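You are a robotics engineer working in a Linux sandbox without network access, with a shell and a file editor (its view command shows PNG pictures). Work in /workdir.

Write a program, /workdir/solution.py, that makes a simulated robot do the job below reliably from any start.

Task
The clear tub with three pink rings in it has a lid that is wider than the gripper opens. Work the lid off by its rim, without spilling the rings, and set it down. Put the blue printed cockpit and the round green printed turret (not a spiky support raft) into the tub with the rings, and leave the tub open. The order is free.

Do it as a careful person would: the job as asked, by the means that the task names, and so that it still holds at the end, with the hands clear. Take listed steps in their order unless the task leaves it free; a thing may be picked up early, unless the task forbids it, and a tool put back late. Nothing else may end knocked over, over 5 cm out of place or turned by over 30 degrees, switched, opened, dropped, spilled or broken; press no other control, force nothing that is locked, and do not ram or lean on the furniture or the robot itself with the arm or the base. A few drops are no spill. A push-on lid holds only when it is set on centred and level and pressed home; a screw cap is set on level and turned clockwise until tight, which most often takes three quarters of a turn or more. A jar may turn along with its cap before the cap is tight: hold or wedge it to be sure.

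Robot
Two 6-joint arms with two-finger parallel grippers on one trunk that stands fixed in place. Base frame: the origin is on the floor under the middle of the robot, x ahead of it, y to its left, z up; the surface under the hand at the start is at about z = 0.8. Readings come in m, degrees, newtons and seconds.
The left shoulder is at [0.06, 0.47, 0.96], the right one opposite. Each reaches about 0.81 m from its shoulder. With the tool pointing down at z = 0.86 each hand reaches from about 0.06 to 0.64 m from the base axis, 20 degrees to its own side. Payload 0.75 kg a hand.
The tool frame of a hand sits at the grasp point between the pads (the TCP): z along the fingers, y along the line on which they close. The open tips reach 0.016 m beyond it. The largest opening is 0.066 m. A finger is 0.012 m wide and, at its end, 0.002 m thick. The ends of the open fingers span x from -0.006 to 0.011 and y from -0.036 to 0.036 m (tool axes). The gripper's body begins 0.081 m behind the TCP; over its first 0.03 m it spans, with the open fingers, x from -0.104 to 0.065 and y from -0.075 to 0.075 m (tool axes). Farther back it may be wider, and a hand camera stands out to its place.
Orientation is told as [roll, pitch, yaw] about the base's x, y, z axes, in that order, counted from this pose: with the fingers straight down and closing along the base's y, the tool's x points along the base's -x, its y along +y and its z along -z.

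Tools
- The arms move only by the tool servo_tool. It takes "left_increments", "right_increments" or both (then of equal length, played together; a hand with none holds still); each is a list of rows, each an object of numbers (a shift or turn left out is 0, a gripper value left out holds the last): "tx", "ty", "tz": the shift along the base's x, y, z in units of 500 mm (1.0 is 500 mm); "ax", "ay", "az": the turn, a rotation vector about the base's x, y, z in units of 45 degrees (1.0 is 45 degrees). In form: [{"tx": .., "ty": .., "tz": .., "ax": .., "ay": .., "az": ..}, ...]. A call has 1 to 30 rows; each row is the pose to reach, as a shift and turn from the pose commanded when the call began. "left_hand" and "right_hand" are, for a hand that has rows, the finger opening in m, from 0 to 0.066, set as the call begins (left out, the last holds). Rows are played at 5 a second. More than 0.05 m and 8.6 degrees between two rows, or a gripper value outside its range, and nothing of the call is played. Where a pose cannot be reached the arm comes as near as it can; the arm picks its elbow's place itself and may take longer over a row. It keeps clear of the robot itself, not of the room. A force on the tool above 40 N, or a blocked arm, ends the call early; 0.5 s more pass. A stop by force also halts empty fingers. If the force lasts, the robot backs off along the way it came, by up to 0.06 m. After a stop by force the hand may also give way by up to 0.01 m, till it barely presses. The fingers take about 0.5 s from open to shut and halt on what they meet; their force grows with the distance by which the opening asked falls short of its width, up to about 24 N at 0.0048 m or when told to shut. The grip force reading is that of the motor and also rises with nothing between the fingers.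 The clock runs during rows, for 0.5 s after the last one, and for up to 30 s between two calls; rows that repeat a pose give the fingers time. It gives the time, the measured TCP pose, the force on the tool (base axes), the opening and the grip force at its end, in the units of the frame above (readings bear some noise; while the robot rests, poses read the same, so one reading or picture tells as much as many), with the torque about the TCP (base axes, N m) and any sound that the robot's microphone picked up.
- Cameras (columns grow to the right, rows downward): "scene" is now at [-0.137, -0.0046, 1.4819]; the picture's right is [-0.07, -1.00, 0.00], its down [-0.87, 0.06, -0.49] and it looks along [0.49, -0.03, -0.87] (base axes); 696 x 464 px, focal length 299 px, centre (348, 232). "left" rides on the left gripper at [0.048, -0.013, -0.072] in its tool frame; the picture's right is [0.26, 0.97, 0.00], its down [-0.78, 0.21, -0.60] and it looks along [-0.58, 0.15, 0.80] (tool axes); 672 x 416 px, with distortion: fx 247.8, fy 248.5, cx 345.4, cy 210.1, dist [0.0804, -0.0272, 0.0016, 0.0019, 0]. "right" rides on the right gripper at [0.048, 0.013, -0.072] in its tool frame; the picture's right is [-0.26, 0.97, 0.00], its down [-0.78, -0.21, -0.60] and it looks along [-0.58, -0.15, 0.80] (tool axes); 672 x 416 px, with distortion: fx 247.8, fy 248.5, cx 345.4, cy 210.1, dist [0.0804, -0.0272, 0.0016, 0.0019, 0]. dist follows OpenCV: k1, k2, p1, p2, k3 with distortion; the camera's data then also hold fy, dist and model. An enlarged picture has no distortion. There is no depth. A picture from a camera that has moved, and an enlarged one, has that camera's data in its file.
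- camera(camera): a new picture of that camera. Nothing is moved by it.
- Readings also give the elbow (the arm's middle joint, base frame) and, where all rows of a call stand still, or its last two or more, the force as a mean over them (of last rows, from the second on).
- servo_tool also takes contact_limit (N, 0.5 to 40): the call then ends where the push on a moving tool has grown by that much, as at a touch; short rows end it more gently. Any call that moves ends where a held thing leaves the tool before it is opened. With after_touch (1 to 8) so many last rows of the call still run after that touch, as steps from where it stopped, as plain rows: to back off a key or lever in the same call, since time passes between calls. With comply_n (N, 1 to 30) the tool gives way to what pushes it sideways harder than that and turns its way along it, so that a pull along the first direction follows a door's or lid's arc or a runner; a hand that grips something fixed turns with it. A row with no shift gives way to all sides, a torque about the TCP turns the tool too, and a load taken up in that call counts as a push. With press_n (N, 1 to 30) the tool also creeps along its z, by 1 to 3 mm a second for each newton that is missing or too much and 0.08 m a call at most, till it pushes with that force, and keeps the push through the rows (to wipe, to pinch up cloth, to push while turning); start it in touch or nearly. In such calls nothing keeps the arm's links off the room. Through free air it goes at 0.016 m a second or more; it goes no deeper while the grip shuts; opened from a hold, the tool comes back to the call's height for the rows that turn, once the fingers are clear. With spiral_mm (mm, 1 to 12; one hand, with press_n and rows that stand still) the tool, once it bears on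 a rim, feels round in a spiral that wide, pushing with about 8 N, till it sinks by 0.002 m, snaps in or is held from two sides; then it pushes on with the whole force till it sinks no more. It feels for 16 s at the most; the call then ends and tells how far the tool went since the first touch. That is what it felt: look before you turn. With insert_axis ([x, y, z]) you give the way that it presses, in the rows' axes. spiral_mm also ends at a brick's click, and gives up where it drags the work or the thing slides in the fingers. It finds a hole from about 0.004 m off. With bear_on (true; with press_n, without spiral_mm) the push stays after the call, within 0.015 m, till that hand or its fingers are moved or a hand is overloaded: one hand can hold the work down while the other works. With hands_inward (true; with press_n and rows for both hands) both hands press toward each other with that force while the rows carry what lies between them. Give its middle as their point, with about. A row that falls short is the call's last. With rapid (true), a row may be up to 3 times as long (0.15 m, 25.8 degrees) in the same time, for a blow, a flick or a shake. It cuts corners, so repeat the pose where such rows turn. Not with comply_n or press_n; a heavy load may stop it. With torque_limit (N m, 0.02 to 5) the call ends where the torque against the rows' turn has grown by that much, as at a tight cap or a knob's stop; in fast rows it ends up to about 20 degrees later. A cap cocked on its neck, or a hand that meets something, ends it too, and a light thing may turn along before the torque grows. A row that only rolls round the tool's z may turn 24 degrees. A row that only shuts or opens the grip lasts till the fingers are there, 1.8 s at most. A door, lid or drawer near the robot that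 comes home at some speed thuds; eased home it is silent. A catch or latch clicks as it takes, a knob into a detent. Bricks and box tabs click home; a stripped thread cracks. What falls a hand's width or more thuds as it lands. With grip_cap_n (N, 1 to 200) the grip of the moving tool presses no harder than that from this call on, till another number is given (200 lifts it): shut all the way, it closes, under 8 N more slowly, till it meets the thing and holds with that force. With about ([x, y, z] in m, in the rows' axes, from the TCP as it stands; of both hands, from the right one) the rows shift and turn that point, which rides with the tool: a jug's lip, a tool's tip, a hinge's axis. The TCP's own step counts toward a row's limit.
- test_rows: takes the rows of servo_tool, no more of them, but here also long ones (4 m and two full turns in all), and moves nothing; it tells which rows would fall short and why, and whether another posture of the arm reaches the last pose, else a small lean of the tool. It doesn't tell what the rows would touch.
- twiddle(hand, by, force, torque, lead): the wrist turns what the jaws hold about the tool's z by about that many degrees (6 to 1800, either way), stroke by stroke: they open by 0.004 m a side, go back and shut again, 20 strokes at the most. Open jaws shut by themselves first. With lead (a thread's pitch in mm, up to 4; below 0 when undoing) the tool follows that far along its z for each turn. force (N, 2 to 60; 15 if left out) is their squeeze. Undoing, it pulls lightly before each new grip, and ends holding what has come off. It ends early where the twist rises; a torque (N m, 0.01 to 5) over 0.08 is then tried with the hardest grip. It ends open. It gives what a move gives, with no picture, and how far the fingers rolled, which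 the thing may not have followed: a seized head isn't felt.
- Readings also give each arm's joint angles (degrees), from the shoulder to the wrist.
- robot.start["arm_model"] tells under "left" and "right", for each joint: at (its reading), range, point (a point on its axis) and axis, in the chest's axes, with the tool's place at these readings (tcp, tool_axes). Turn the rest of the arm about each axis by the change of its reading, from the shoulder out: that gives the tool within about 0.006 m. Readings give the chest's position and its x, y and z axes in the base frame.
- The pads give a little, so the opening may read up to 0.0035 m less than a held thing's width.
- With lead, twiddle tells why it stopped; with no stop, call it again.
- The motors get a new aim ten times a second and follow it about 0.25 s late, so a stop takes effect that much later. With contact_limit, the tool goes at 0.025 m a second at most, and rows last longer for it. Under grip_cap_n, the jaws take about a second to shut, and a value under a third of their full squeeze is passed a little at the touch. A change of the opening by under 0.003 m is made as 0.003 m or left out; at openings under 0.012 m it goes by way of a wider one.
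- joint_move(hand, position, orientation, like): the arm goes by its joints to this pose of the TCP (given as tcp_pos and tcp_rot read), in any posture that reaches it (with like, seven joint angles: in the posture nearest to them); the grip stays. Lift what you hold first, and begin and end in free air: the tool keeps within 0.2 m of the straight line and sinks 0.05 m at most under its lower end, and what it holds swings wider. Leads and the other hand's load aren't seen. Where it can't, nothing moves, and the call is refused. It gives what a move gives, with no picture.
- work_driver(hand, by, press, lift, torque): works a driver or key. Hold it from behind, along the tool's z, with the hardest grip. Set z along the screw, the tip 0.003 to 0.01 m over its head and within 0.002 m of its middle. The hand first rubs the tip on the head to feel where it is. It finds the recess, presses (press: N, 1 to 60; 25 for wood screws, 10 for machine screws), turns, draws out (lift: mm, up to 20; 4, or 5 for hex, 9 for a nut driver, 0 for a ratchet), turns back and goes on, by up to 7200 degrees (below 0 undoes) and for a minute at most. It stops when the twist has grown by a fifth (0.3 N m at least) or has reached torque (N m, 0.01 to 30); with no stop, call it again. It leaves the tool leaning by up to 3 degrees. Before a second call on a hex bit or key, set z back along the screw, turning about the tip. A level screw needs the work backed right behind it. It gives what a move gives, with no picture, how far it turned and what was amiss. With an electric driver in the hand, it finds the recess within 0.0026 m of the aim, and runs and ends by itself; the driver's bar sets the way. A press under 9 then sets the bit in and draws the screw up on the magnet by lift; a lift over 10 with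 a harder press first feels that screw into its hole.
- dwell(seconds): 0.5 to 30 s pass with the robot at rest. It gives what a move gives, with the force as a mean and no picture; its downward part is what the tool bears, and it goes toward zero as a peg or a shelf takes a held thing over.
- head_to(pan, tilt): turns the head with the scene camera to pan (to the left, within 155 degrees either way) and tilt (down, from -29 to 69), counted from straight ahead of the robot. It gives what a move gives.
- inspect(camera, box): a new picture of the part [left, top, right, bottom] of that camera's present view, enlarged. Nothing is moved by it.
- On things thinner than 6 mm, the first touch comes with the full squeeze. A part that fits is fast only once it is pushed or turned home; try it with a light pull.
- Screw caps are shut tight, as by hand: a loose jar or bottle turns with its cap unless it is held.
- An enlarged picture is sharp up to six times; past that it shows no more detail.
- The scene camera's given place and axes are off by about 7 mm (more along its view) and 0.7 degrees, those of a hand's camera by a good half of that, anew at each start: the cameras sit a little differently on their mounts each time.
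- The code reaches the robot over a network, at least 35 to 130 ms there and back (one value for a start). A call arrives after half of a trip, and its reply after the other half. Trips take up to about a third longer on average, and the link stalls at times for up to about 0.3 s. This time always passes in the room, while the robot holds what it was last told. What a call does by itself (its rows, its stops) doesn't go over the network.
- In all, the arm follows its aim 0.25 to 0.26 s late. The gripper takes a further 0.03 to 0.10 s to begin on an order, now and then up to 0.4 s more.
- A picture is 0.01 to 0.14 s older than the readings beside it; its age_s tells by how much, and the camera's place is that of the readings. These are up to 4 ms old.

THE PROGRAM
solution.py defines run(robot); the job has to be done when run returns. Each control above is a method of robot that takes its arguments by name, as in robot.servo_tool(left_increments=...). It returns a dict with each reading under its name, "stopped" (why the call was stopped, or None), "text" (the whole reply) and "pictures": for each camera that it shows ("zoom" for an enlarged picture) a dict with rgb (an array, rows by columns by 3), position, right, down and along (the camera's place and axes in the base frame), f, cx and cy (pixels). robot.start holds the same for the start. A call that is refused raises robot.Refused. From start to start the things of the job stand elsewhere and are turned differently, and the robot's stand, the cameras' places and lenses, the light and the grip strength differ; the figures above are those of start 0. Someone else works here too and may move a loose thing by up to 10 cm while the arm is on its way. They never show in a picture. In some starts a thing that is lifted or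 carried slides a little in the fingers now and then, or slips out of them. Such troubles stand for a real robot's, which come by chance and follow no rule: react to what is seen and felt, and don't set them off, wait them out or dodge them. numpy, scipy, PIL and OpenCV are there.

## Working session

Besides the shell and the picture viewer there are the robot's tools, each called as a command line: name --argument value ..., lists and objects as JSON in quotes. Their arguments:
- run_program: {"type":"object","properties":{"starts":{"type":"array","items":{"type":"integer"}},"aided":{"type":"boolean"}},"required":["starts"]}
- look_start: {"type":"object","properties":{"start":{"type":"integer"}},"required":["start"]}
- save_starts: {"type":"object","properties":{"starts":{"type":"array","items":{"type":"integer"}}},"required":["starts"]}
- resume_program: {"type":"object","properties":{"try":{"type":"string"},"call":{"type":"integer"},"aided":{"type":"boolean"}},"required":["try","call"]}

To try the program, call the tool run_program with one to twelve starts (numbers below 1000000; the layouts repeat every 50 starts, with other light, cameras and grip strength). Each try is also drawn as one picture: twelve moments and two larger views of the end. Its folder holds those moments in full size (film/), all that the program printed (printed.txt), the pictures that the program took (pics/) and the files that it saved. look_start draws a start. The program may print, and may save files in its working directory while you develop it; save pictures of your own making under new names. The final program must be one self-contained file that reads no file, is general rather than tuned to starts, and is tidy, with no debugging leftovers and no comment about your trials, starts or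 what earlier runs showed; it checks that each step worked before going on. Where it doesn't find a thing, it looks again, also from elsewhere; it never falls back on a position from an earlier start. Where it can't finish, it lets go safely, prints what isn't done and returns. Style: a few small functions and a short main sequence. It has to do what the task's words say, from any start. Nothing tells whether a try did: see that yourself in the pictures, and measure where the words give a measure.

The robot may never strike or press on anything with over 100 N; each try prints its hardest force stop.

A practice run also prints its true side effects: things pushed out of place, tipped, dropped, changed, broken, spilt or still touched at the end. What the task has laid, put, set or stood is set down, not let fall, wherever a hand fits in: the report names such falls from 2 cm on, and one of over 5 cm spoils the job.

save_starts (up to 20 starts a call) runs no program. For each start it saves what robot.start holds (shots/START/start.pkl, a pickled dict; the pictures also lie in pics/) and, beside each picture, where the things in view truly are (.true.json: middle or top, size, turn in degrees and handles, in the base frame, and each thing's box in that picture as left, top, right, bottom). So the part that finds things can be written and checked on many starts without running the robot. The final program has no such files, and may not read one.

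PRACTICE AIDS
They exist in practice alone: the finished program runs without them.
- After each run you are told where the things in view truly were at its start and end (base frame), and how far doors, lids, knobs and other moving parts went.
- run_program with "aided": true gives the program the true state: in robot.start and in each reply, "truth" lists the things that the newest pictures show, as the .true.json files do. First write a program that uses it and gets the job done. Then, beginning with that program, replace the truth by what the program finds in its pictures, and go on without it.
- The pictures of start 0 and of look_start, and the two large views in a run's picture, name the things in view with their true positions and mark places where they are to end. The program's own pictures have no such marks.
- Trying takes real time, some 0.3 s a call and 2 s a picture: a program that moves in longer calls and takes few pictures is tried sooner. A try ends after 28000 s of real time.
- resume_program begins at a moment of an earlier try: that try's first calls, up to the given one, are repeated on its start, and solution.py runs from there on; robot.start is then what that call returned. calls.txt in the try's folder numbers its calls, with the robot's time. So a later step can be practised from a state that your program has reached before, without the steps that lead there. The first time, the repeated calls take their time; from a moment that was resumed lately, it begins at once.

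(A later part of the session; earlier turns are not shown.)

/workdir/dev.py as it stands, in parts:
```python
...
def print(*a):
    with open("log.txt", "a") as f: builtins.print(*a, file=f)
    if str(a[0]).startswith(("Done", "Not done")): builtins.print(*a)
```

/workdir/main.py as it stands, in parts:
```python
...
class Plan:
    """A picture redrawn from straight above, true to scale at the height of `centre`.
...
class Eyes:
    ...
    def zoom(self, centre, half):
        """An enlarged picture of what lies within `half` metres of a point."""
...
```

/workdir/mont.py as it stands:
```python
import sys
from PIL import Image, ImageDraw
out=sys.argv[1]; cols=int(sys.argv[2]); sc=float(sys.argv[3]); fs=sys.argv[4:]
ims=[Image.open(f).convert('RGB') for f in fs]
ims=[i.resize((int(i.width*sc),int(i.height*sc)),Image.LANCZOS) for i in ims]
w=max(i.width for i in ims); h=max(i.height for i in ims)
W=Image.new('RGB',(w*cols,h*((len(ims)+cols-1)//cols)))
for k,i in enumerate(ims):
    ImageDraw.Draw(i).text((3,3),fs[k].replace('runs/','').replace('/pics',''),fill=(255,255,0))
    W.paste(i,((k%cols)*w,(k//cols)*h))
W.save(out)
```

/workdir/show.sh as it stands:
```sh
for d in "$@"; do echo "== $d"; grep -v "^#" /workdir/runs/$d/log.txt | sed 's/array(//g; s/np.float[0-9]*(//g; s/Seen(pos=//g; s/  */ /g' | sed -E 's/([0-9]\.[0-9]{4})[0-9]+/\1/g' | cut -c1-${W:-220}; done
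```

run_program --starts '[0,4,7,9]' --aided true

```text
start 0: the program ran to its end; ended at 103 s after 87 calls; force stops 0; side effects: none; picture: runs/016_start0/film.png
truly, at the start (base frame, m): print tub middle [0.33, -0.1, 0.836], turned -90.0 degrees; printed cockpit middle [0.375, 0.044, 0.812], turned -170.0 degrees; printed turret middle [0.401, 0.211, 0.814], turned -140.0 degrees; print tub lid middle [0.33, -0.1, 0.87], turned -90.0 degrees; printed collar middle [0.293, -0.101, 0.825], turned -91.0 degrees; printed collar middle [0.293, -0.153, 0.825], turned -91.0 degrees; printed collar middle [0.294, -0.049, 0.825], turned -91.0 degrees; cockpit print middle [0.59, 0.07, 0.918], turned -90.0 degrees; turret print middle [0.59, 0.132, 0.921], turned -90.0 degrees; support raft middle [0.485, 0.205, 0.81], turned -110.0 degrees; loaded build plate middle [0.59, 0.1, 0.856], turned -90.0 degrees; support raft middle [0.485, -0.325, 0.812], turned -50.0 degrees; plastic scraper middle [0.548, -0.06, 0.803], turned -15.0 degrees; printed hull middle [0.55, -0.23, 0.815], turned -90.0 degrees; printed cockpit middle [0.57, 0.31, 0.814], turned -70.0 degrees
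truly, at the end (base frame, m): print tub middle [0.333, -0.111, 0.836], turned -90.0 degrees; printed cockpit middle [0.375, 0.046, 0.812], turned -169.0 degrees; printed turret middle [0.401, 0.211, 0.814], turned -140.0 degrees; print tub lid middle [0.335, -0.341, 0.805], turned -89.0 degrees; masking tape middle [0.49, -0.475, 0.809], turned -90.0 degrees; support raft middle [0.485, -0.325, 0.812], turned -50.0 degrees; sponge middle [0.51, -0.56, 0.816]; printed collar middle [0.296, -0.163, 0.825], turned -91.0 degrees; beaker middle [0.59, -0.4, 0.845], turned -90.0 degrees; steel parts tray middle [0.57, 0.35, 0.81], turned -88.0 degrees; printed collar middle [0.52, 0.66, 0.813], turned -50.0 degrees; printed cockpit middle [0.57, 0.31, 0.814], turned -70.0 degrees; printed collar middle [0.297, -0.112, 0.825], turned -91.0 degrees; support raft middle [0.485, 0.205, 0.81], turned -110.0 degrees; stirring bar middle [0.61, -0.53, 0.805], turned -70.0 degrees; support raft middle [0.61, 0.5, 0.808], turned -25.0 degrees
truly, parts that move: kitchen scale tare button slides from 0 (shut) to 2 (open) mm: -0 at the start, -0 to -0 on the way, -0 at the end; stirrer knob turns from 0 (shut) to 180 (open) degrees: 0 at the start, 0 to 0 on the way, 0 at the end

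start 4: the program ran to its end; ended at 99 s after 89 calls; force stops 0; side effects: none; picture: runs/016_start4/film.png
truly, at the start (base frame, m): print tub middle [0.38, -0.1, 0.836], turned -90.0 degrees; printed cockpit middle [0.345, 0.037, 0.812], turned -180.0 degrees; printed turret middle [0.491, 0.271, 0.814], turned 19.0 degrees; print tub lid middle [0.38, -0.1, 0.87], turned -90.0 degrees; printed collar middle [0.343, -0.101, 0.825], turned -91.0 degrees; printed collar middle [0.344, -0.049, 0.825], turned -91.0 degrees; printed collar middle [0.343, -0.153, 0.825], turned -91.0 degrees; support raft middle [0.535, 0.205, 0.81], turned -110.0 degrees; turret print middle [0.64, 0.132, 0.921], turned -90.0 degrees; cockpit print middle [0.64, 0.07, 0.918], turned -90.0 degrees; loaded build plate middle [0.64, 0.1, 0.856], turned -90.0 degrees; plastic scraper middle [0.598, -0.059, 0.803], turned -15.0 degrees; printed cockpit middle [0.62, 0.31, 0.814], turned -70.0 degrees; support raft middle [0.535, -0.325, 0.812], turned -50.0 degrees; printed hull middle [0.6, -0.23, 0.815], turned -90.0 degrees; steel parts tray middle [0.62, 0.35, 0.81], turned -88.0 degrees
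truly, at the end (base frame, m): print tub middle [0.383, -0.106, 0.836], turned -89.0 degrees; printed cockpit middle [0.344, 0.038, 0.812], turned -180.0 degrees; printed turret middle [0.491, 0.271, 0.814], turned 19.0 degrees; print tub lid middle [0.39, -0.335, 0.805], turned -90.0 degrees; masking tape middle [0.54, -0.475, 0.809], turned -90.0 degrees; support raft middle [0.535, -0.325, 0.812], turned -50.0 degrees; printed collar middle [0.347, -0.161, 0.825], turned -90.0 degrees; sponge middle [0.56, -0.56, 0.816]; printed collar middle [0.347, -0.108, 0.825], turned -90.0 degrees; beaker middle [0.64, -0.4, 0.845], turned -90.0 degrees; support raft middle [0.535, 0.205, 0.81], turned -110.0 degrees; printed collar middle [0.57, 0.66, 0.813], turned -50.0 degrees
truly, parts that move: kitchen scale tare button slides from 0 (shut) to 2 (open) mm: -0 at the start, -0 to -0 on the way, -0 at the end; stirrer knob turns from 0 (shut) to 180 (open) degrees: 0 at the start, 0 to 0 on the way, 0 at the end

start 7: the program ran to its end; ended at 102 s after 79 calls; force stops 0; side effects: none; picture: runs/016_start7/film.png
truly, at the start (base frame, m): print tub middle [0.38, -0.2, 0.836], turned -90.0 degrees; printed cockpit middle [0.274, 0.133, 0.812], turned 63.0 degrees; printed turret middle [0.471, 0.124, 0.814], turned 72.0 degrees; print tub lid middle [0.38, -0.2, 0.87], turned -90.0 degrees; printed collar middle [0.344, -0.149, 0.825], turned -91.0 degrees; printed collar middle [0.343, -0.201, 0.825], turned -91.0 degrees; printed collar middle [0.343, -0.253, 0.825], turned -91.0 degrees; support raft middle [0.535, 0.105, 0.81], turned -110.0 degrees; turret print middle [0.64, 0.032, 0.921], turned -90.0 degrees; cockpit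 print middle [0.64, -0.03, 0.918], turned -90.0 degrees; loaded build plate middle [0.64, 0.0, 0.856], turned -90.0 degrees
truly, at the end (base frame, m): print tub middle [0.381, -0.211, 0.836], turned -90.0 degrees; printed cockpit middle [0.274, 0.133, 0.812], turned 63.0 degrees; printed turret middle [0.471, 0.124, 0.814], turned 72.0 degrees; print tub lid middle [0.384, -0.406, 0.805], turned -91.0 degrees; printed collar middle [0.343, -0.265, 0.825], turned -91.0 degrees; printed collar middle [0.344, -0.213, 0.825], turned -91.0 degrees; support raft middle [0.535, -0.425, 0.812], turned -50.0 degrees; printed collar middle [0.345, -0.16, 0.825], turned -91.0 degrees; masking tape middle [0.54, -0.575, 0.809], turned -90.0 degrees; printed collar middle [0.57, 0.56, 0.813], turned -50.0 degrees; printed hull middle [0.6, -0.33, 0.815], turned -90.0 degrees; beaker middle [0.64, -0.5, 0.845], turned -90.0 degrees; sponge middle [0.56, -0.66, 0.816]
truly, parts that move: kitchen scale tare button slides from 0 (shut) to 2 (open) mm: -0 at the start, -0 to -0 on the way, -0 at the end; stirrer knob turns from 0 (shut) to 180 (open) degrees: 0 at the start, 0 to 0 on the way, 0 at the end
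Not done: lost the lid

start 9: the program ran to its end; ended at 174 s after 99 calls; force stops 0; side effects: none; picture: runs/016_start9/film.png
truly, at the start (base frame, m): print tub middle [0.38, -0.15, 0.836], turned -90.0 degrees; printed cockpit middle [0.429, 0.038, 0.812], turned -86.0 degrees; printed turret middle [0.344, 0.021, 0.814], turned -38.0 degrees; print tub lid middle [0.38, -0.15, 0.87], turned -90.0 degrees; printed collar middle [0.343, -0.203, 0.825], turned -91.0 degrees; printed collar middle [0.343, -0.151, 0.825], turned -91.0 degrees; printed collar middle [0.344, -0.099, 0.825], turned -91.0 degrees; support raft middle [0.535, -0.375, 0.812], turned -50.0 degrees; printed hull middle [0.6, -0.28, 0.815], turned -90.0 degrees; support raft middle [0.535, 0.155, 0.81], turned -110.0 degrees; cockpit print middle [0.64, 0.02, 0.918], turned -90.0 degrees; turret print middle [0.64, 0.082, 0.921], turned -90.0 degrees; plastic scraper middle [0.598, -0.109, 0.803], turned -15.0 degrees; loaded build plate middle [0.64, 0.05, 0.856], turned -90.0 degrees; beaker middle [0.64, -0.45, 0.845], turned -90.0 degrees; masking tape middle [0.54, -0.525, 0.809], turned -90.0 degrees
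truly, at the end (base frame, m): print tub middle [0.38, -0.15, 0.836], turned -90.0 degrees; printed cockpit middle [0.429, 0.038, 0.812], turned -86.0 degrees; printed turret middle [0.344, 0.021, 0.814], turned -38.0 degrees; printed collar middle [0.342, -0.203, 0.825], turned -91.0 degrees; support raft middle [0.535, -0.375, 0.812], turned -50.0 degrees; print tub lid middle [0.38, -0.15, 0.87], turned -90.0 degrees; masking tape middle [0.54, -0.525, 0.809], turned -90.0 degrees; printed collar middle [0.343, -0.151, 0.825], turned -91.0 degrees; sponge middle [0.56, -0.61, 0.816]; beaker middle [0.64, -0.45, 0.845], turned -90.0 degrees; printed collar middle [0.344, -0.099, 0.825], turned -91.0 degrees; printed collar middle [0.57, 0.61, 0.813], turned -50.0 degrees; printed hull middle [0.6, -0.28, 0.815], turned -90.0 degrees
truly, parts that move: kitchen scale tare button slides from 0 (shut) to 2 (open) mm: -0 at the start, -0 to -0 on the way, -0 at the end
Not done: I cannot get my hands onto the lid
```

```bash
cd /workdir && for s in 0 4 7 9; do ./show.sh 016_start$s | grep -v "^ A \|^ tub\|lid place" | cut -c1-150 | head -24; done; ls runs/016_start9/pics | grep zoom.png | tr '\n' ' '
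```

```text
== 016_start0
 TRUE [('int tub', [0.33, -0.1, 0.836], -90.0, 0), ('cockpit', [0.375, 0.044, 0.812], -170.0, 0), (' turret', [0.401, 0.211, 0.814], -140.0, 0), ('tub
 now [ 0.326, -0.082, 0.874]), yaw=0.0), score=0.3921))
 tips [[ 0.2967, -0.0011]), [ 0.3555, -0.0071])] [ 0.0123 -0.9998]
 CAL left [-0.0211 0.0162 -0.0094] -6.5 0.0033
 tips [[ 0.3366, -0.1310]), [ 0.2662, -0.1340])] [0.0157 0.9998]
 CAL right [-0.0132 0.0149 -0.0119] 3.3 0.0044
 now [ 0.326, -0.082, 0.874]), yaw=0.0), score=0.3205))
 TRUE [('int tub', [0.334, -0.11, 0.836], -91.0, 0), ('tub lid', [0.334, -0.11, 0.87], -91.0, 0)]
 clamped [ 0.33 , -0.091, 0.874]), yaw=0.0), score=0.4059))
 >> 63.3 heard: pop
 popped True toe 4.5 A [ 0.3488 -0.1873 0.834 ] B [ 0.2872 -0.1885 0.8568]
 TRUE [('int tub', [0.332, -0.113, 0.836], -91.0, 0), ('tub lid', [0.332, -0.113, 0.871], -90.0, 0)]
 TRUE [('int tub', [0.333, -0.111, 0.836], -90.0, 0), ('cockpit', [0.375, 0.046, 0.812], -169.0, 0), ('tub lid', [0.334, -0.1, 0.892], -89.0, 14)]
 TRUE [('tub lid', [0.337, -0.095, 0.947], -90.0, 13)]
 TRUE [('tub lid', [0.34, -0.33, 0.964], -91.0, 12)]
 TRUE [('tub lid', [0.339, -0.338, 0.855], -90.0, 22)]
 TRUE [('tub lid', [0.336, -0.338, 0.831], -89.0, 14)]
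 TRUE [('tub lid', [0.335, -0.34, 0.816], -89.0, 5)]
 TRUE [('tub lid', [0.335, -0.341, 0.805], -89.0, 0)]
== 016_start4
 TRUE [('int tub', [0.38, -0.1, 0.836], -90.0, 0), ('cockpit', [0.345, 0.037, 0.812], -180.0, 0), (' turret', [0.491, 0.271, 0.814], 19.0, 0), ('tub l
 now [ 0.379, -0.106, 0.874]), yaw=1.5), score=0.3897))
 tips [[ 0.3592, -0.0478]), [ 0.4174, -0.0477])] [ 0.0356 -0.9993]
 CAL left [-0.01 -0.0038 -0.0081] -2.0 0.0022
 tips [[ 0.4123 , -0.1925]), [ 0.3461, -0.1865 ])] [-0.0218 0.9994]
 CAL right [ 0.0106 -0.0176 0.0009] -6.4 0.0003
 now [ 0.379, -0.106, 0.874]), yaw=1.5), score=0.3509))
 TRUE [('int tub', [0.386, -0.108, 0.836], -89.0, 0), ('tub lid', [0.386, -0.108, 0.87], -89.0, 0)]
 clamped [ 0.385, -0.114, 0.874]), yaw=2.0), score=0.4471))
 >> 61.5 heard: pop
 popped True toe 4.5 A [ 0.412 -0.2077 0.8343] B [ 0.3516 -0.2214 0.8574]
 TRUE [('int tub', [0.384, -0.111, 0.836], -89.0, 0), ('tub lid', [0.384, -0.111, 0.871], -88.0, 0)]
 TRUE [('int tub', [0.383, -0.106, 0.836], -89.0, 0), ('cockpit', [0.344, 0.038, 0.812], -180.0, 0), ('tub lid', [0.386, -0.097, 0.891], -89.0, 12)]
 TRUE [('tub lid', [0.386, -0.093, 0.955], -88.0, 9)]
 TRUE [('tub lid', [0.391, -0.331, 0.967], -89.0, 11)]
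 TRUE [('tub lid', [0.393, -0.336, 0.85], -90.0, 22)]
 TRUE [('tub lid', [0.391, -0.334, 0.827], -89.0, 12)]
 TRUE [('tub lid', [0.39, -0.335, 0.811], -90.0, 3)]
 TRUE [('tub lid', [0.39, -0.335, 0.805], -90.0, 0)]
== 016_start7
 TRUE [('int tub', [0.38, -0.2, 0.836], -90.0, 0), ('cockpit', [0.274, 0.133, 0.812], 63.0, 0), (' turret', [0.471, 0.124, 0.814], 72.0, 0), ('tub lid
 now [ 0.382, -0.199, 0.874]), yaw=0.0), score=0.3944))
 tips [[ 0.3843, -0.1228]), [ 0.4474, -0.1228])] [ 0.0108 -0.9998]
 CAL left [0.0151 0.0122 0.004 ] -0.6 0.0072
 tips [[ 0.4044 , -0.2699]), [ 0.3423, -0.2679])] [-0.0014 0.9999]
 CAL right [ 0.0058 -0.0035 0. ] -1.9 -0.0038
 now [ 0.382, -0.199, 0.874]), yaw=0.5), score=0.3701))
 TRUE [('int tub', [0.383, -0.21, 0.836], -90.0, 0), ('tub lid', [0.383, -0.21, 0.87], -90.0, 0)]
 clamped [ 0.385, -0.208, 0.874]), yaw=0.0), score=0.4311))
 >> 63.5 heard: pop
 popped True toe 4.5 A [ 0.4024 -0.3013 0.8321] B [ 0.3379 -0.3071 0.8439]
 TRUE [('int tub', [0.38, -0.212, 0.836], -90.0, 0), ('tub lid', [0.38, -0.211, 0.871], -90.0, 0)]
 TRUE [('int tub', [0.381, -0.211, 0.836], -90.0, 0), ('tub lid', [0.38, -0.191, 0.917], -89.0, 8)]
 TRUE [('tub lid', [0.377, -0.187, 0.975], -88.0, 7)]
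 TRUE [('tub lid', [0.381, -0.425, 0.99], -89.0, 5)]
 TRUE [('tub lid', [0.379, -0.426, 0.876], -89.0, 10)]
 TRUE [('tub lid', [0.383, -0.43, 0.833], -89.0, 13)]
 >> 97.8 stopped in row 3 (right hand): the held thing left the tool; the commanded pose is now the measured one
 TRUE [('tub lid', [0.384, -0.406, 0.805], -91.0, 0)]
Not done: lost the lid
== 016_start9
 TRUE [('int tub', [0.38, -0.15, 0.836], -90.0, 0), ('cockpit', [0.429, 0.038, 0.812], -86.0, 0), (' turret', [0.344, 0.021, 0.814], -38.0, 0), ('tub 
 now [ 0.39 , -0.165, 0.874]), yaw=0.0), score=0.3977))
 tips [[ 0.3969, -0.1125])] [-0.0040 -0.9997]
 now [ 0.39 , -0.165, 0.874]), yaw=0.0), score=0.3945))
 tips [[ 0.3970, -0.1129])] [-8.8598e-04 -9.9971e-01]
 now [ 0.39 , -0.165, 0.874]), yaw=0.0), score=0.3936))
 tips [[ 0.3958, -0.1128])] [ 0.0026 -0.9997]
 now [ 0.39 , -0.165, 0.874]), yaw=0.0), score=0.3887))
 tips [[ 0.3949, -0.1130])] [ 0.0021 -0.9998 ]
 now [ 0.39 , -0.165, 0.874]), yaw=0.0), score=0.3868))
 tips [[ 0.3965, -0.1129])] [-0.0075 -0.9997]
Not done: I cannot get my hands onto the lid
007_zoom.png 009_zoom.png 015_zoom.png 024_zoom.png 032_zoom.png 038_zoom.png 049_zoom.png 056_zoom.png 062_zoom.png 071_zoom.png 079_zoom.png 085_zoom.png 095_zoom.png 102_zoom.png 108_zoom.png 117_zoom.png 
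```

```bash
cd /workdir && grep -n -A14 "popped" runs/016_start7/log.txt | cut -c1-140| sed 's/ J .*//' | head -3;  tail -32 runs/016_start7/log.txt | cut -c1-140| sed 's/ J .*//'; python mont.py /tmp/m.png 2 1.0 runs/016_start9/pics/024_zoom.png $(ls runs/016_start7/pics/*zoom.png | sed -n 4p) $(ls runs/016_start0/pics/*zoom.png | tail -2)
```

```text
60:   popped True toe 4.5 A [ 0.4024 -0.3013  0.8321] B [ 0.3379 -0.3071  0.8439]
61-# r 64.6 [0.3685, -0.3132, 0.8415] [6.9, -59.8, 89.3] F [12.4, -19.7, -0.4] w 0.0659 0.0
62-# r 66.0 [0.3582, -0.3437, 0.8423] [6.6, -60.0, 91.8] F [-1.5, 2.0, -0.8] w 0.0659 0.1
# r 63.5 [0.367, -0.3144, 0.8458] [20.2, -58.6, 77.7] F [-10.6, -17.2, 5.5] w 0.0659 0.1
   >> 63.5 heard: pop
   A [ 0.4024 -0.3013  0.8321] B [ 0.3379 -0.3071  0.8439]
   popped True toe 4.5 A [ 0.4024 -0.3013  0.8321] B [ 0.3379 -0.3071  0.8439]
# r 64.6 [0.3685, -0.3132, 0.8415] [6.9, -59.8, 89.3] F [12.4, -19.7, -0.4] w 0.0659 0.0
# r 66.0 [0.3582, -0.3437, 0.8423] [6.6, -60.0, 91.8] F [-1.5, 2.0, -0.8] w 0.0659 0.1
      TRUE [('int tub', [0.38, -0.212, 0.836], -90.0, 0), ('tub lid', [0.38, -0.211, 0.871], -90.0, 0)]
# r 70.0 [0.3808, -0.3654, 0.8792] [69.3, 0.3, 2.8] F [12.1, -2.2, -8.8] w 0.0459 0.1
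# r 70.8 [0.3811, -0.3587, 0.8806] [70.2, 0.2, 2.1] F [12.8, -4.5, -7.3] w 0.0459 0.0
# r 71.7 [0.38, -0.3481, 0.8788] [70.2, 0.1, 2.2] F [11.3, -4.2, -6.1] w 0.0459 0.2
# r 72.5 [0.381, -0.3401, 0.8775] [69.9, 0.0, 2.3] F [10.5, -3.1, -4.9] w 0.0459 0.0
# r 76.0 [0.3801, -0.3227, 0.8762] [70.0, -0.1, 2.4] F [11.9, -4.1, -7.3] w 0.0459 0.1
# l 77.4 [0.3802, -0.0681, 0.8213] [-1.0, -50.6, -88.6] F [10.4, -15.5, -8.6] w 0.0559 0.0
# l 79.2 [0.3848, -0.0695, 0.9957] [-1.7, -50.3, -87.7] F [-0.2, 0.7, -7.5] w 0.0559 0.1
# l 83.1 [0.2812, 0.4449, 1.0869] [1.2, -1.2, -7.1] F [0.9, -1.0, -7.8] w 0.0659 0.1
# r 84.8 [0.3792, -0.3221, 0.8764] [70.0, -0.1, 2.4] F [3.2, -1.1, -0.4] w 0.0107 33.2
# r 86.2 [0.3805, -0.3041, 0.9204] [73.1, 0.5, 2.2] F [8.0, -1.8, -8.6] w 0.01 33.3
      TRUE [('int tub', [0.381, -0.211, 0.836], -90.0, 0), ('tub lid', [0.38, -0.191, 0.917], -89.0, 8)]
# r 87.8 [0.3775, -0.2991, 0.9654] [80.0, 0.5, 2.7] F [-3.0, 1.9, -9.4] w 0.01 33.2
      TRUE [('tub lid', [0.377, -0.187, 0.975], -88.0, 7)]
# r 92.0 [0.3835, -0.5376, 0.9801] [80.7, -1.7, 2.0] F [-10.8, 10.0, 1.0] w 0.01 33.1
      TRUE [('tub lid', [0.381, -0.425, 0.99], -89.0, 5)]
# r 94.4 [0.3805, -0.5393, 0.8895] [69.7, -0.7, 2.2] F [1.0, -1.7, 4.5] w 0.01 32.6
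      TRUE [('tub lid', [0.379, -0.426, 0.876], -89.0, 10)]
# r 96.0 [0.3831, -0.542, 0.8546] [60.4, 0.0, 2.6] F [4.2, -4.4, 4.1] w 0.01 32.9
      TRUE [('tub lid', [0.383, -0.43, 0.833], -89.0, 13)]
# r 97.8 [0.3815, -0.5442, 0.8287] [53.7, 0.5, 2.5] F [1.0, -0.6, -1.7] w 0.0 24.1
   >> 97.8 stopped in row 3 (right hand): the held thing left the tool; the commanded pose is now the measured one
      TRUE [('tub lid', [0.384, -0.406, 0.805], -91.0, 0)]
Not done: lost the lid
# r 99.6 [0.3821, -0.5448, 0.9901] [54.3, 1.7, 2.4] F [-3.5, 2.2, -7.8] w 0.0 24.6
# r 101.8 [0.2853, -0.4515, 1.072] [-0.6, -0.6, 6.9] F [10.6, 0.0, 5.9] w 0.0659 0.0
```

View /tmp/m.png

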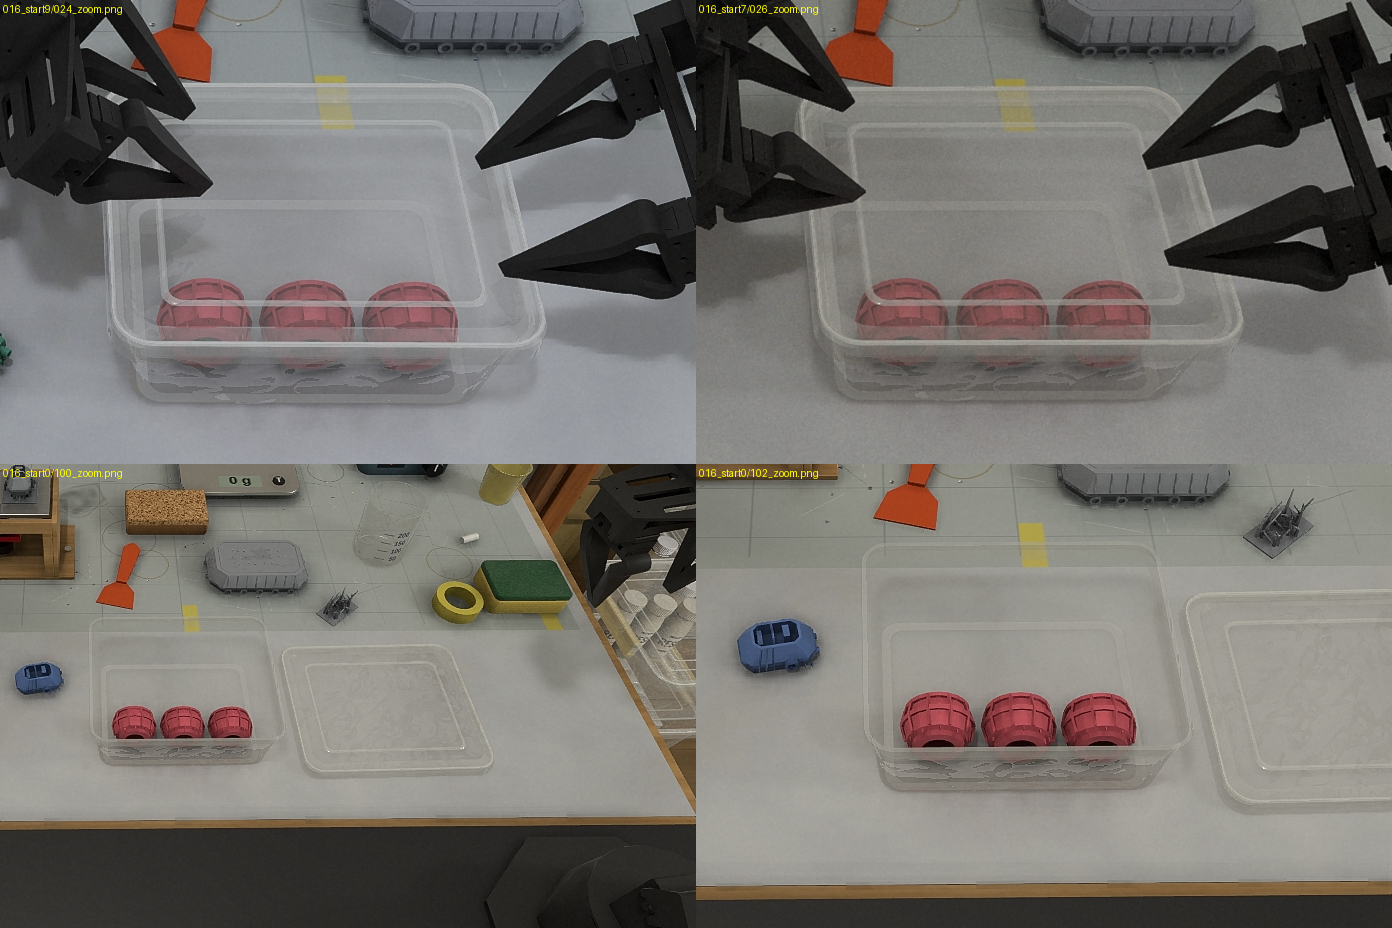

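```bash
cd /workdir && for s in 7 0 4 9; do echo == $s; grep -B9 -m1 "   tips" runs/016_start$s/log.txt | cut -c1-140; done; grep -A28 "CAL right" runs/016_start7/log.txt | grep "^# r" | cut -c1-140
```

```text
== 7
# r 18.7 [0.3698, -0.3046, 0.9486] [-1.0, -60.3, 91.4] F [2.9, -0.7, 6.9] w 0.0659 0.0 J [-2, 6, 0, 127, 66, 71, -130]
   now Seen(pos=array([ 0.382, -0.199,  0.874]), yaw=np.float64(0.0), score=np.float32(0.3944595))
# l 20.5 [0.3987, -0.1066, 0.9284] [0.1, -52.0, -90.0] F [-12.4, 17.1, 0.6] w 0.0559 0.0 J [51, 44, 0, 62, 50, 40, -68]
# l 21.4 [0.3987, -0.1143, 0.9134] [0.4, -51.8, -90.0] F [-12.4, 17.2, 1.8] w 0.0559 0.1 J [52, 46, 0, 61, 50, 39, -68]
# l 25.0 [0.4006, -0.1187, 0.8854] [0.9, -53.3, -90.1] F [-0.1, 1.4, 9.1] w 0.0559 0.1 J [52, 49, 0, 62, 56, 36, -75]
# r 25.9 [0.3689, -0.2975, 0.9365] [-0.4, -60.2, 90.5] F [4.8, -1.4, 5.9] w 0.0659 0.1 J [0, 8, 0, 128, 68, 69, -132]
# r 26.7 [0.3671, -0.29, 0.9245] [-0.4, -60.2, 90.5] F [4.4, -1.4, 6.4] w 0.0659 0.1 J [1, 9, 0, 129, 70, 68, -134]
# r 27.7 [0.366, -0.2831, 0.9129] [0.2, -60.0, 89.6] F [1.2, -1.5, 4.7] w 0.0659 0.1 J [3, 11, 0, 130, 72, 66, -136]
# r 31.4 [0.3676, -0.2823, 0.8881] [-1.4, -60.3, 91.3] F [2.5, -0.5, 9.2] w 0.0659 0.0 J [3, 15, 0, 130, 74, 64, -142]
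   tips [array([ 0.38432893, -0.12286058]), array([ 0.44747179, -0.12288439])] [ 0.01084861 -0.99989709]
== 0
# r 17.0 [0.3059, -0.2131, 0.9766] [1.4, -60.2, 88.8] F [-11.0, -4.0, -0.3] w 0.066 0.0 J [19, -6, 0, 135, 75, 58, -119]
# r 18.0 [0.309, -0.1865, 0.9467] [-0.1, -60.6, 90.4] F [-7.7, -5.2, 1.8] w 0.066 0.0 J [24, 1, 0, 135, 83, 54, -127]
   now Seen(pos=array([ 0.326, -0.082,  0.874]), yaw=np.float64(0.0), score=np.float32(0.39213312))
# l 19.6 [0.342, 0.0113, 0.9297] [0.1, -51.8, -90.3] F [-9.5, 12.9, 1.7] w 0.0561 0.2 J [47, 21, 0, 102, 70, 35, -96]
# l 20.4 [0.3428, 0.0021, 0.9161] [0.4, -52.3, -90.1] F [-9.5, 11.8, 3.0] w 0.0561 0.1 J [48, 23, 0, 102, 73, 34, -99]
# l 24.1 [0.347, -0.0039, 0.8987] [1.0, -53.9, -90.1] F [2.0, -2.1, 9.0] w 0.0558 0.0 J [48, 26, 0, 102, 81, 32, -107]
# r 24.9 [0.3104, -0.1765, 0.9296] [-0.3, -59.8, 90.2] F [-4.6, -4.7, 3.9] w 0.066 0.0 J [26, 4, 0, 135, 86, 51, -131]
# r 25.8 [0.3099, -0.1673, 0.9111] [0.2, -59.8, 89.7] F [-8.8, -6.1, 3.3] w 0.066 0.0 J [28, 8, 0, 135, 91, 50, -135]
# r 29.4 [0.3144, -0.1643, 0.9] [0.0, -60.7, 89.1] F [-3.1, -2.4, 10.7] w 0.066 0.1 J [28, 10, 0, 135, 95, 50, -139]
   tips [array([ 0.29675668, -0.00115967]), array([ 0.35559001, -0.00715967])] [ 0.01235628 -0.99987078]
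== 4
# r 16.3 [0.3601, -0.2362, 0.977] [1.3, -60.3, 90.2] F [-10.7, -1.3, -0.3] w 0.0661 0.1 J [11, 2, 0, 125, 70, 66, -120]
# r 17.3 [0.364, -0.2105, 0.9437] [0.7, -60.3, 91.4] F [-10.1, -4.7, 1.4] w 0.0661 0.0 J [16, 9, 0, 124, 75, 61, -125]
   now Seen(pos=array([ 0.379, -0.106,  0.874]), yaw=np.float64(1.5), score=np.float32(0.38972822))
# l 18.9 [0.393, -0.0126, 0.9303] [0.0, -51.8, -88.7] F [-12.2, 13.4, 1.5] w 0.056 0.0 J [45, 29, 0, 89, 62, 38, -88]
# l 19.6 [0.3939, -0.0224, 0.9145] [-0.4, -51.8, -88.2] F [-12.3, 14.1, 2.0] w 0.056 0.1 J [45, 32, 0, 87, 64, 37, -89]
# l 23.2 [0.3978, -0.0276, 0.8974] [0.3, -53.5, -88.2] F [0.8, -0.1, 10.4] w 0.056 0.1 J [46, 34, 0, 88, 70, 35, -95]
# r 23.9 [0.3676, -0.2006, 0.9312] [-0.9, -60.0, 92.5] F [-1.3, -2.1, 5.0] w 0.0661 0.0 J [17, 11, 0, 124, 77, 59, -128]
# r 24.9 [0.3673, -0.1907, 0.9144] [-0.7, -60.4, 91.8] F [3.8, -1.6, 5.3] w 0.0661 0.1 J [19, 14, 0, 125, 81, 57, -131]
# r 28.5 [0.369, -0.1888, 0.8871] [-2.8, -60.9, 93.7] F [0.7, -0.2, 9.4] w 0.0661 0.0 J [19, 18, 0, 125, 86, 56, -139]
   tips [array([ 0.35928772, -0.04782756]), array([ 0.41745439, -0.04778589])] [ 0.03561722 -0.99936065]
== 9
# r 17.3 [0.3669, -0.2923, 0.977] [1.5, -60.2, 88.4] F [-12.6, 0.7, 0.0] w 0.066 0.0 J [1, 2, 0, 126, 66, 72, -122]
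# r 18.3 [0.3759, -0.2708, 0.9452] [-0.6, -60.3, 91.0] F [-4.3, -2.7, 3.8] w 0.066 0.1 J [5, 8, 0, 126, 70, 67, -128]
   now Seen(pos=array([ 0.39 , -0.165,  0.874]), yaw=np.float64(0.0), score=np.float32(0.3977862))
# l 20.4 [0.4065, -0.0721, 0.9293] [0.3, -52.2, -90.3] F [-14.6, 16.3, 1.5] w 0.056 0.0 J [48, 39, 0, 71, 55, 40, -76]
# l 21.2 [0.4078, -0.0807, 0.9145] [0.4, -51.9, -90.6] F [-13.5, 17.1, 2.0] w 0.056 0.0 J [48, 42, 0, 69, 55, 40, -76]
# l 24.9 [0.4109, -0.0854, 0.8936] [2.2, -53.5, -92.0] F [-0.2, 1.5, 9.3] w 0.0559 0.1 J [48, 44, 0, 69, 60, 37, -83]
# r 25.7 [0.3779, -0.2596, 0.9321] [-0.7, -60.0, 90.8] F [3.3, -0.8, 7.1] w 0.066 0.1 J [7, 10, 0, 126, 72, 65, -130]
# r 26.6 [0.374, -0.2494, 0.913] [-0.4, -60.0, 90.4] F [3.8, -1.5, 5.3] w 0.066 0.1 J [9, 12, 0, 127, 75, 62, -134]
# r 30.2 [0.3758, -0.2474, 0.8938] [-0.1, -60.6, 89.3] F [-0.1, -0.9, 10.5] w 0.066 0.2 J [9, 16, 0, 128, 78, 61, -138]
   tips [array([ 0.39692244, -0.11255155])] [-0.00403427 -0.99973113]
# r 36.8 [0.3551, -0.301, 0.9037] [6.0, -59.3, 86.2] F [-1.5, 2.1, -8.6] w 0.0659 0.0 J [0, 12, 0, 130, 68, 68, -135]
# r 38.0 [0.3589, -0.374, 0.9196] [0.1, -60.5, 91.7] F [-3.3, 1.8, -9.0] w 0.0659 0.1 J [-14, 11, 0, 128, 59, 78, -140]
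# r 39.0 [0.3643, -0.3785, 0.8783] [-4.1, -59.7, 96.2] F [2.8, -1.3, 4.7] w 0.0659 0.0 J [-15, 18, 0, 128, 60, 74, -148]
# r 47.7 [0.3616, -0.3713, 0.868] [0.5, -59.7, 94.7] F [-12.6, 3.9, 2.4] w 0.0659 0.1 J [-13, 21, 0, 126, 58, 74, -147]
# r 48.5 [0.362, -0.3603, 0.8647] [0.6, -60.2, 96.5] F [-12.9, 1.9, 4.1] w 0.0659 0.0 J [-11, 22, 0, 125, 59, 74, -147]
# r 49.4 [0.3667, -0.3508, 0.86] [-0.9, -60.0, 97.4] F [3.0, -1.7, 4.9] w 0.0659 0.2 J [-9, 23, 0, 125, 61, 72, -148]
# r 50.2 [0.3646, -0.3401, 0.8511] [-1.0, -59.9, 97.5] F [4.7, -2.6, 5.3] w 0.0659 0.1 J [-7, 24, 0, 126, 63, 71, -149]
# r 51.0 [0.3622, -0.3322, 0.844] [0.3, -59.8, 96.0] F [6.2, -2.0, 4.5] w 0.0659 0.2 J [-6, 25, 0, 127, 64, 69, -150]
# r 51.9 [0.3622, -0.3238, 0.843] [0.4, -60.2, 96.0] F [5.6, -2.0, 4.8] w 0.0659 0.1 J [-5, 25, 0, 127, 66, 69, -150]
# r 52.7 [0.363, -0.3189, 0.8419] [0.3, -60.1, 95.6] F [7.4, -7.0, 1.5] w 0.0659 0.1 J [-4, 25, 0, 127, 67, 68, -150]
# r 56.0 [0.3629, -0.3185, 0.8416] [0.4, -60.1, 95.3] F [7.7, -6.0, 0.1] w 0.0659 0.1 J [-4, 25, 0, 127, 67, 68, -150]
# r 56.8 [0.3635, -0.318, 0.8412] [0.4, -60.0, 95.0] F [9.0, -12.4, 0.7] w 0.0659 0.0 J [-4, 25, 0, 127, 68, 68, -150]
# r 57.7 [0.3645, -0.3166, 0.841] [0.3, -60.0, 94.8] F [9.4, -14.9, 0.5] w 0.0659 0.0 J [-3, 25, 0, 127, 68, 67, -150]
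# r 58.5 [0.3648, -0.3161, 0.8408] [0.3, -60.0, 94.7] F [8.4, -16.3, 1.3] w 0.0659 0.1 J [-3, 25, 0, 127, 68, 67, -150]
```

```bash
cd /workdir && cat > t5.py <<'EOF'
import json, glob, numpy as np, cv2, main as m
from PIL import Image
def load(f):
    d=json.load(open(f[:-4]+'.json')); d={k:(np.array(v) if isinstance(v,list) else v) for k,v in d.items()}; d['rgb']=np.array(Image.open(f).convert('RGB')); return d
if __name__=='__main__':
    cases=[('016_start0',(0.333-0.004,-0.111+0.018)),('016_start4',(0.382,-0.112)),('015_start9',(0.392,-0.151)),('015_start7',(0.382,-0.176))]
    rows=[]
    for z in (0.873,0.803):
        row=[]
        for r,c in cases:
            pic=load(sorted(glob.glob(f'runs/{r}/pics/*zoom.png'))[-1])
            p=m.Plan(pic,np.array([*c,z]),0.14)
            rid=cv2.morphologyEx(p.rgb.min(2), cv2.MORPH_TOPHAT, np.ones((9, 9), np.uint8)); rid=np.clip((rid-np.median(rid))/0.06,0,1)
            row.append(rid[::-1,::-1])
            px=rid[:,110:170].mean(1); py=rid[130:190].mean(0)
            from scipy.signal import find_peaks
            print(r,z,'x',[(i-140,round(float(px[i]),2)) for i in find_peaks(px,0.25)[0].tolist()],'y',[(i-140,round(float(py[i]),2)) for i in find_peaks(py,0.25)[0].tolist()])
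        rows.append(np.hstack(row))
    cv2.imwrite('/tmp/m.png',cv2.resize(np.vstack(rows)*255,None,fx=1.3,fy=1.3))
EOF
python t5.py
```

```text
016_start0 0.873 x [(-106, 0.68), (-104, 0.63), (-98, 0.75), (-95, 0.74), (-86, 0.86), (-81, 1.0), (-74, 0.59), (-72, 0.55), (-69, 0.6), (-63, 0.71), (-60, 0.72), (-57, 0.65), (-54, 0.77), (8, 0.71), (11, 0.77), (54, 0.85), (77, 0.95), (129, 0.41), (133, 0.31)] y [(-128, 0.36), (-113, 0.31), (-106, 0.53), (-98, 0.52), (-95, 0.6), (82, 0.25), (97, 0.97)]
016_start4 0.873 x [(-112, 0.73), (-103, 0.9), (-93, 0.33), (-86, 0.64), (-80, 1.0), (-77, 0.35), (-73, 0.64), (-71, 0.62), (-68, 0.67), (-65, 0.74), (-62, 0.76), (-56, 0.6), (1, 0.7), (4, 0.72), (48, 0.93), (77, 0.77), (122, 0.35), (126, 0.26)] y [(-129, 0.43), (-107, 0.59), (-96, 0.64), (-94, 0.58), (98, 0.99)]
015_start9 0.873 x [(-115, 0.86), (-106, 0.78), (-95, 0.4), (-90, 0.51), (-84, 1.0), (-80, 0.32), (-75, 0.58), (-71, 0.61), (-65, 0.76), (-59, 0.7), (-57, 0.67), (1, 0.77), (4, 0.85), (51, 0.61), (78, 0.99), (128, 0.29), (132, 0.29)] y [(-129, 0.34), (-107, 0.49), (-98, 0.66), (100, 0.98)]
015_start7 0.873 x [(-113, 0.79), (-104, 0.76), (-99, 0.29), (-95, 0.36), (-88, 0.6), (-82, 1.0), (-72, 0.64), (-69, 0.61), (-64, 0.73), (-56, 0.7), (1, 0.69), (5, 0.74), (51, 0.31), (77, 0.96), (127, 0.42), (131, 0.38)] y [(-125, 0.38), (-104, 0.33), (-95, 0.62), (-86, 0.29), (99, 0.97)]
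016_start0 0.803 x [(-67, 0.79), (-64, 0.81), (-58, 0.81), (-54, 0.74), (-50, 0.42), (-44, 0.5), (-39, 1.0), (-32, 0.52), (-30, 0.52), (-26, 0.69), (-19, 0.73), (-15, 0.73), (-12, 0.56), (-7, 0.68), (-5, 0.67), (60, 0.75), (63, 0.77), (112, 0.78), (137, 0.82)] y [(-130, 0.75), (-120, 0.9), (-117, 0.97), (-81, 0.28), (81, 0.66), (84, 0.54), (97, 0.94)]
016_start4 0.803 x [(-67, 0.76), (-57, 0.97), (-50, 0.28), (-46, 0.35), (-32, 1.0), (-28, 0.32), (-24, 0.61), (-22, 0.61), (-18, 0.64), (-15, 0.71), (-9, 0.57), (-5, 0.52), (-3, 0.63), (59, 0.71), (62, 0.75), (111, 0.87)] y [(-132, 0.95), (-121, 0.97), (-82, 0.4), (-78, 0.44), (-64, 0.25), (-59, 0.3), (-17, 0.28), (-15, 0.27), (-7, 0.27), (38, 0.26), (40, 0.25), (80, 0.7), (95, 0.95)]
015_start9 0.803 x [(-70, 0.93), (-59, 0.92), (-56, 0.62), (-50, 0.34), (-47, 0.35), (-41, 0.3), (-35, 1.0), (-30, 0.35), (-25, 0.61), (-19, 0.58), (-17, 0.56), (-14, 0.64), (-7, 0.56), (-5, 0.66), (60, 0.78), (64, 0.87), (115, 0.38)] y [(-135, 0.82), (-126, 0.98), (-84, 0.36), (-80, 0.3), (-75, 0.26), (38, 0.27), (54, 0.27), (82, 0.79), (85, 0.76), (94, 0.99)]
015_start7 0.803 x [(-68, 0.66), (-58, 0.98), (-48, 0.39), (-40, 0.36), (-34, 1.0), (-23, 0.61), (-17, 0.63), (-15, 0.65), (-7, 0.55), (-4, 0.69), (59, 0.68), (63, 0.76), (115, 0.33)] y [(-132, 0.31), (-125, 0.64), (-116, 0.45), (-82, 0.32), (-20, 0.27), (-12, 0.27), (-5, 0.26), (36, 0.31), (45, 0.25), (57, 0.25), (81, 0.76), (84, 0.7), (91, 0.98)][ WARN:0@1.388] global loadsave.cpp:1063 imwrite_ Unsupported depth image for selected encoder is fallbacked to CV_8U.
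```

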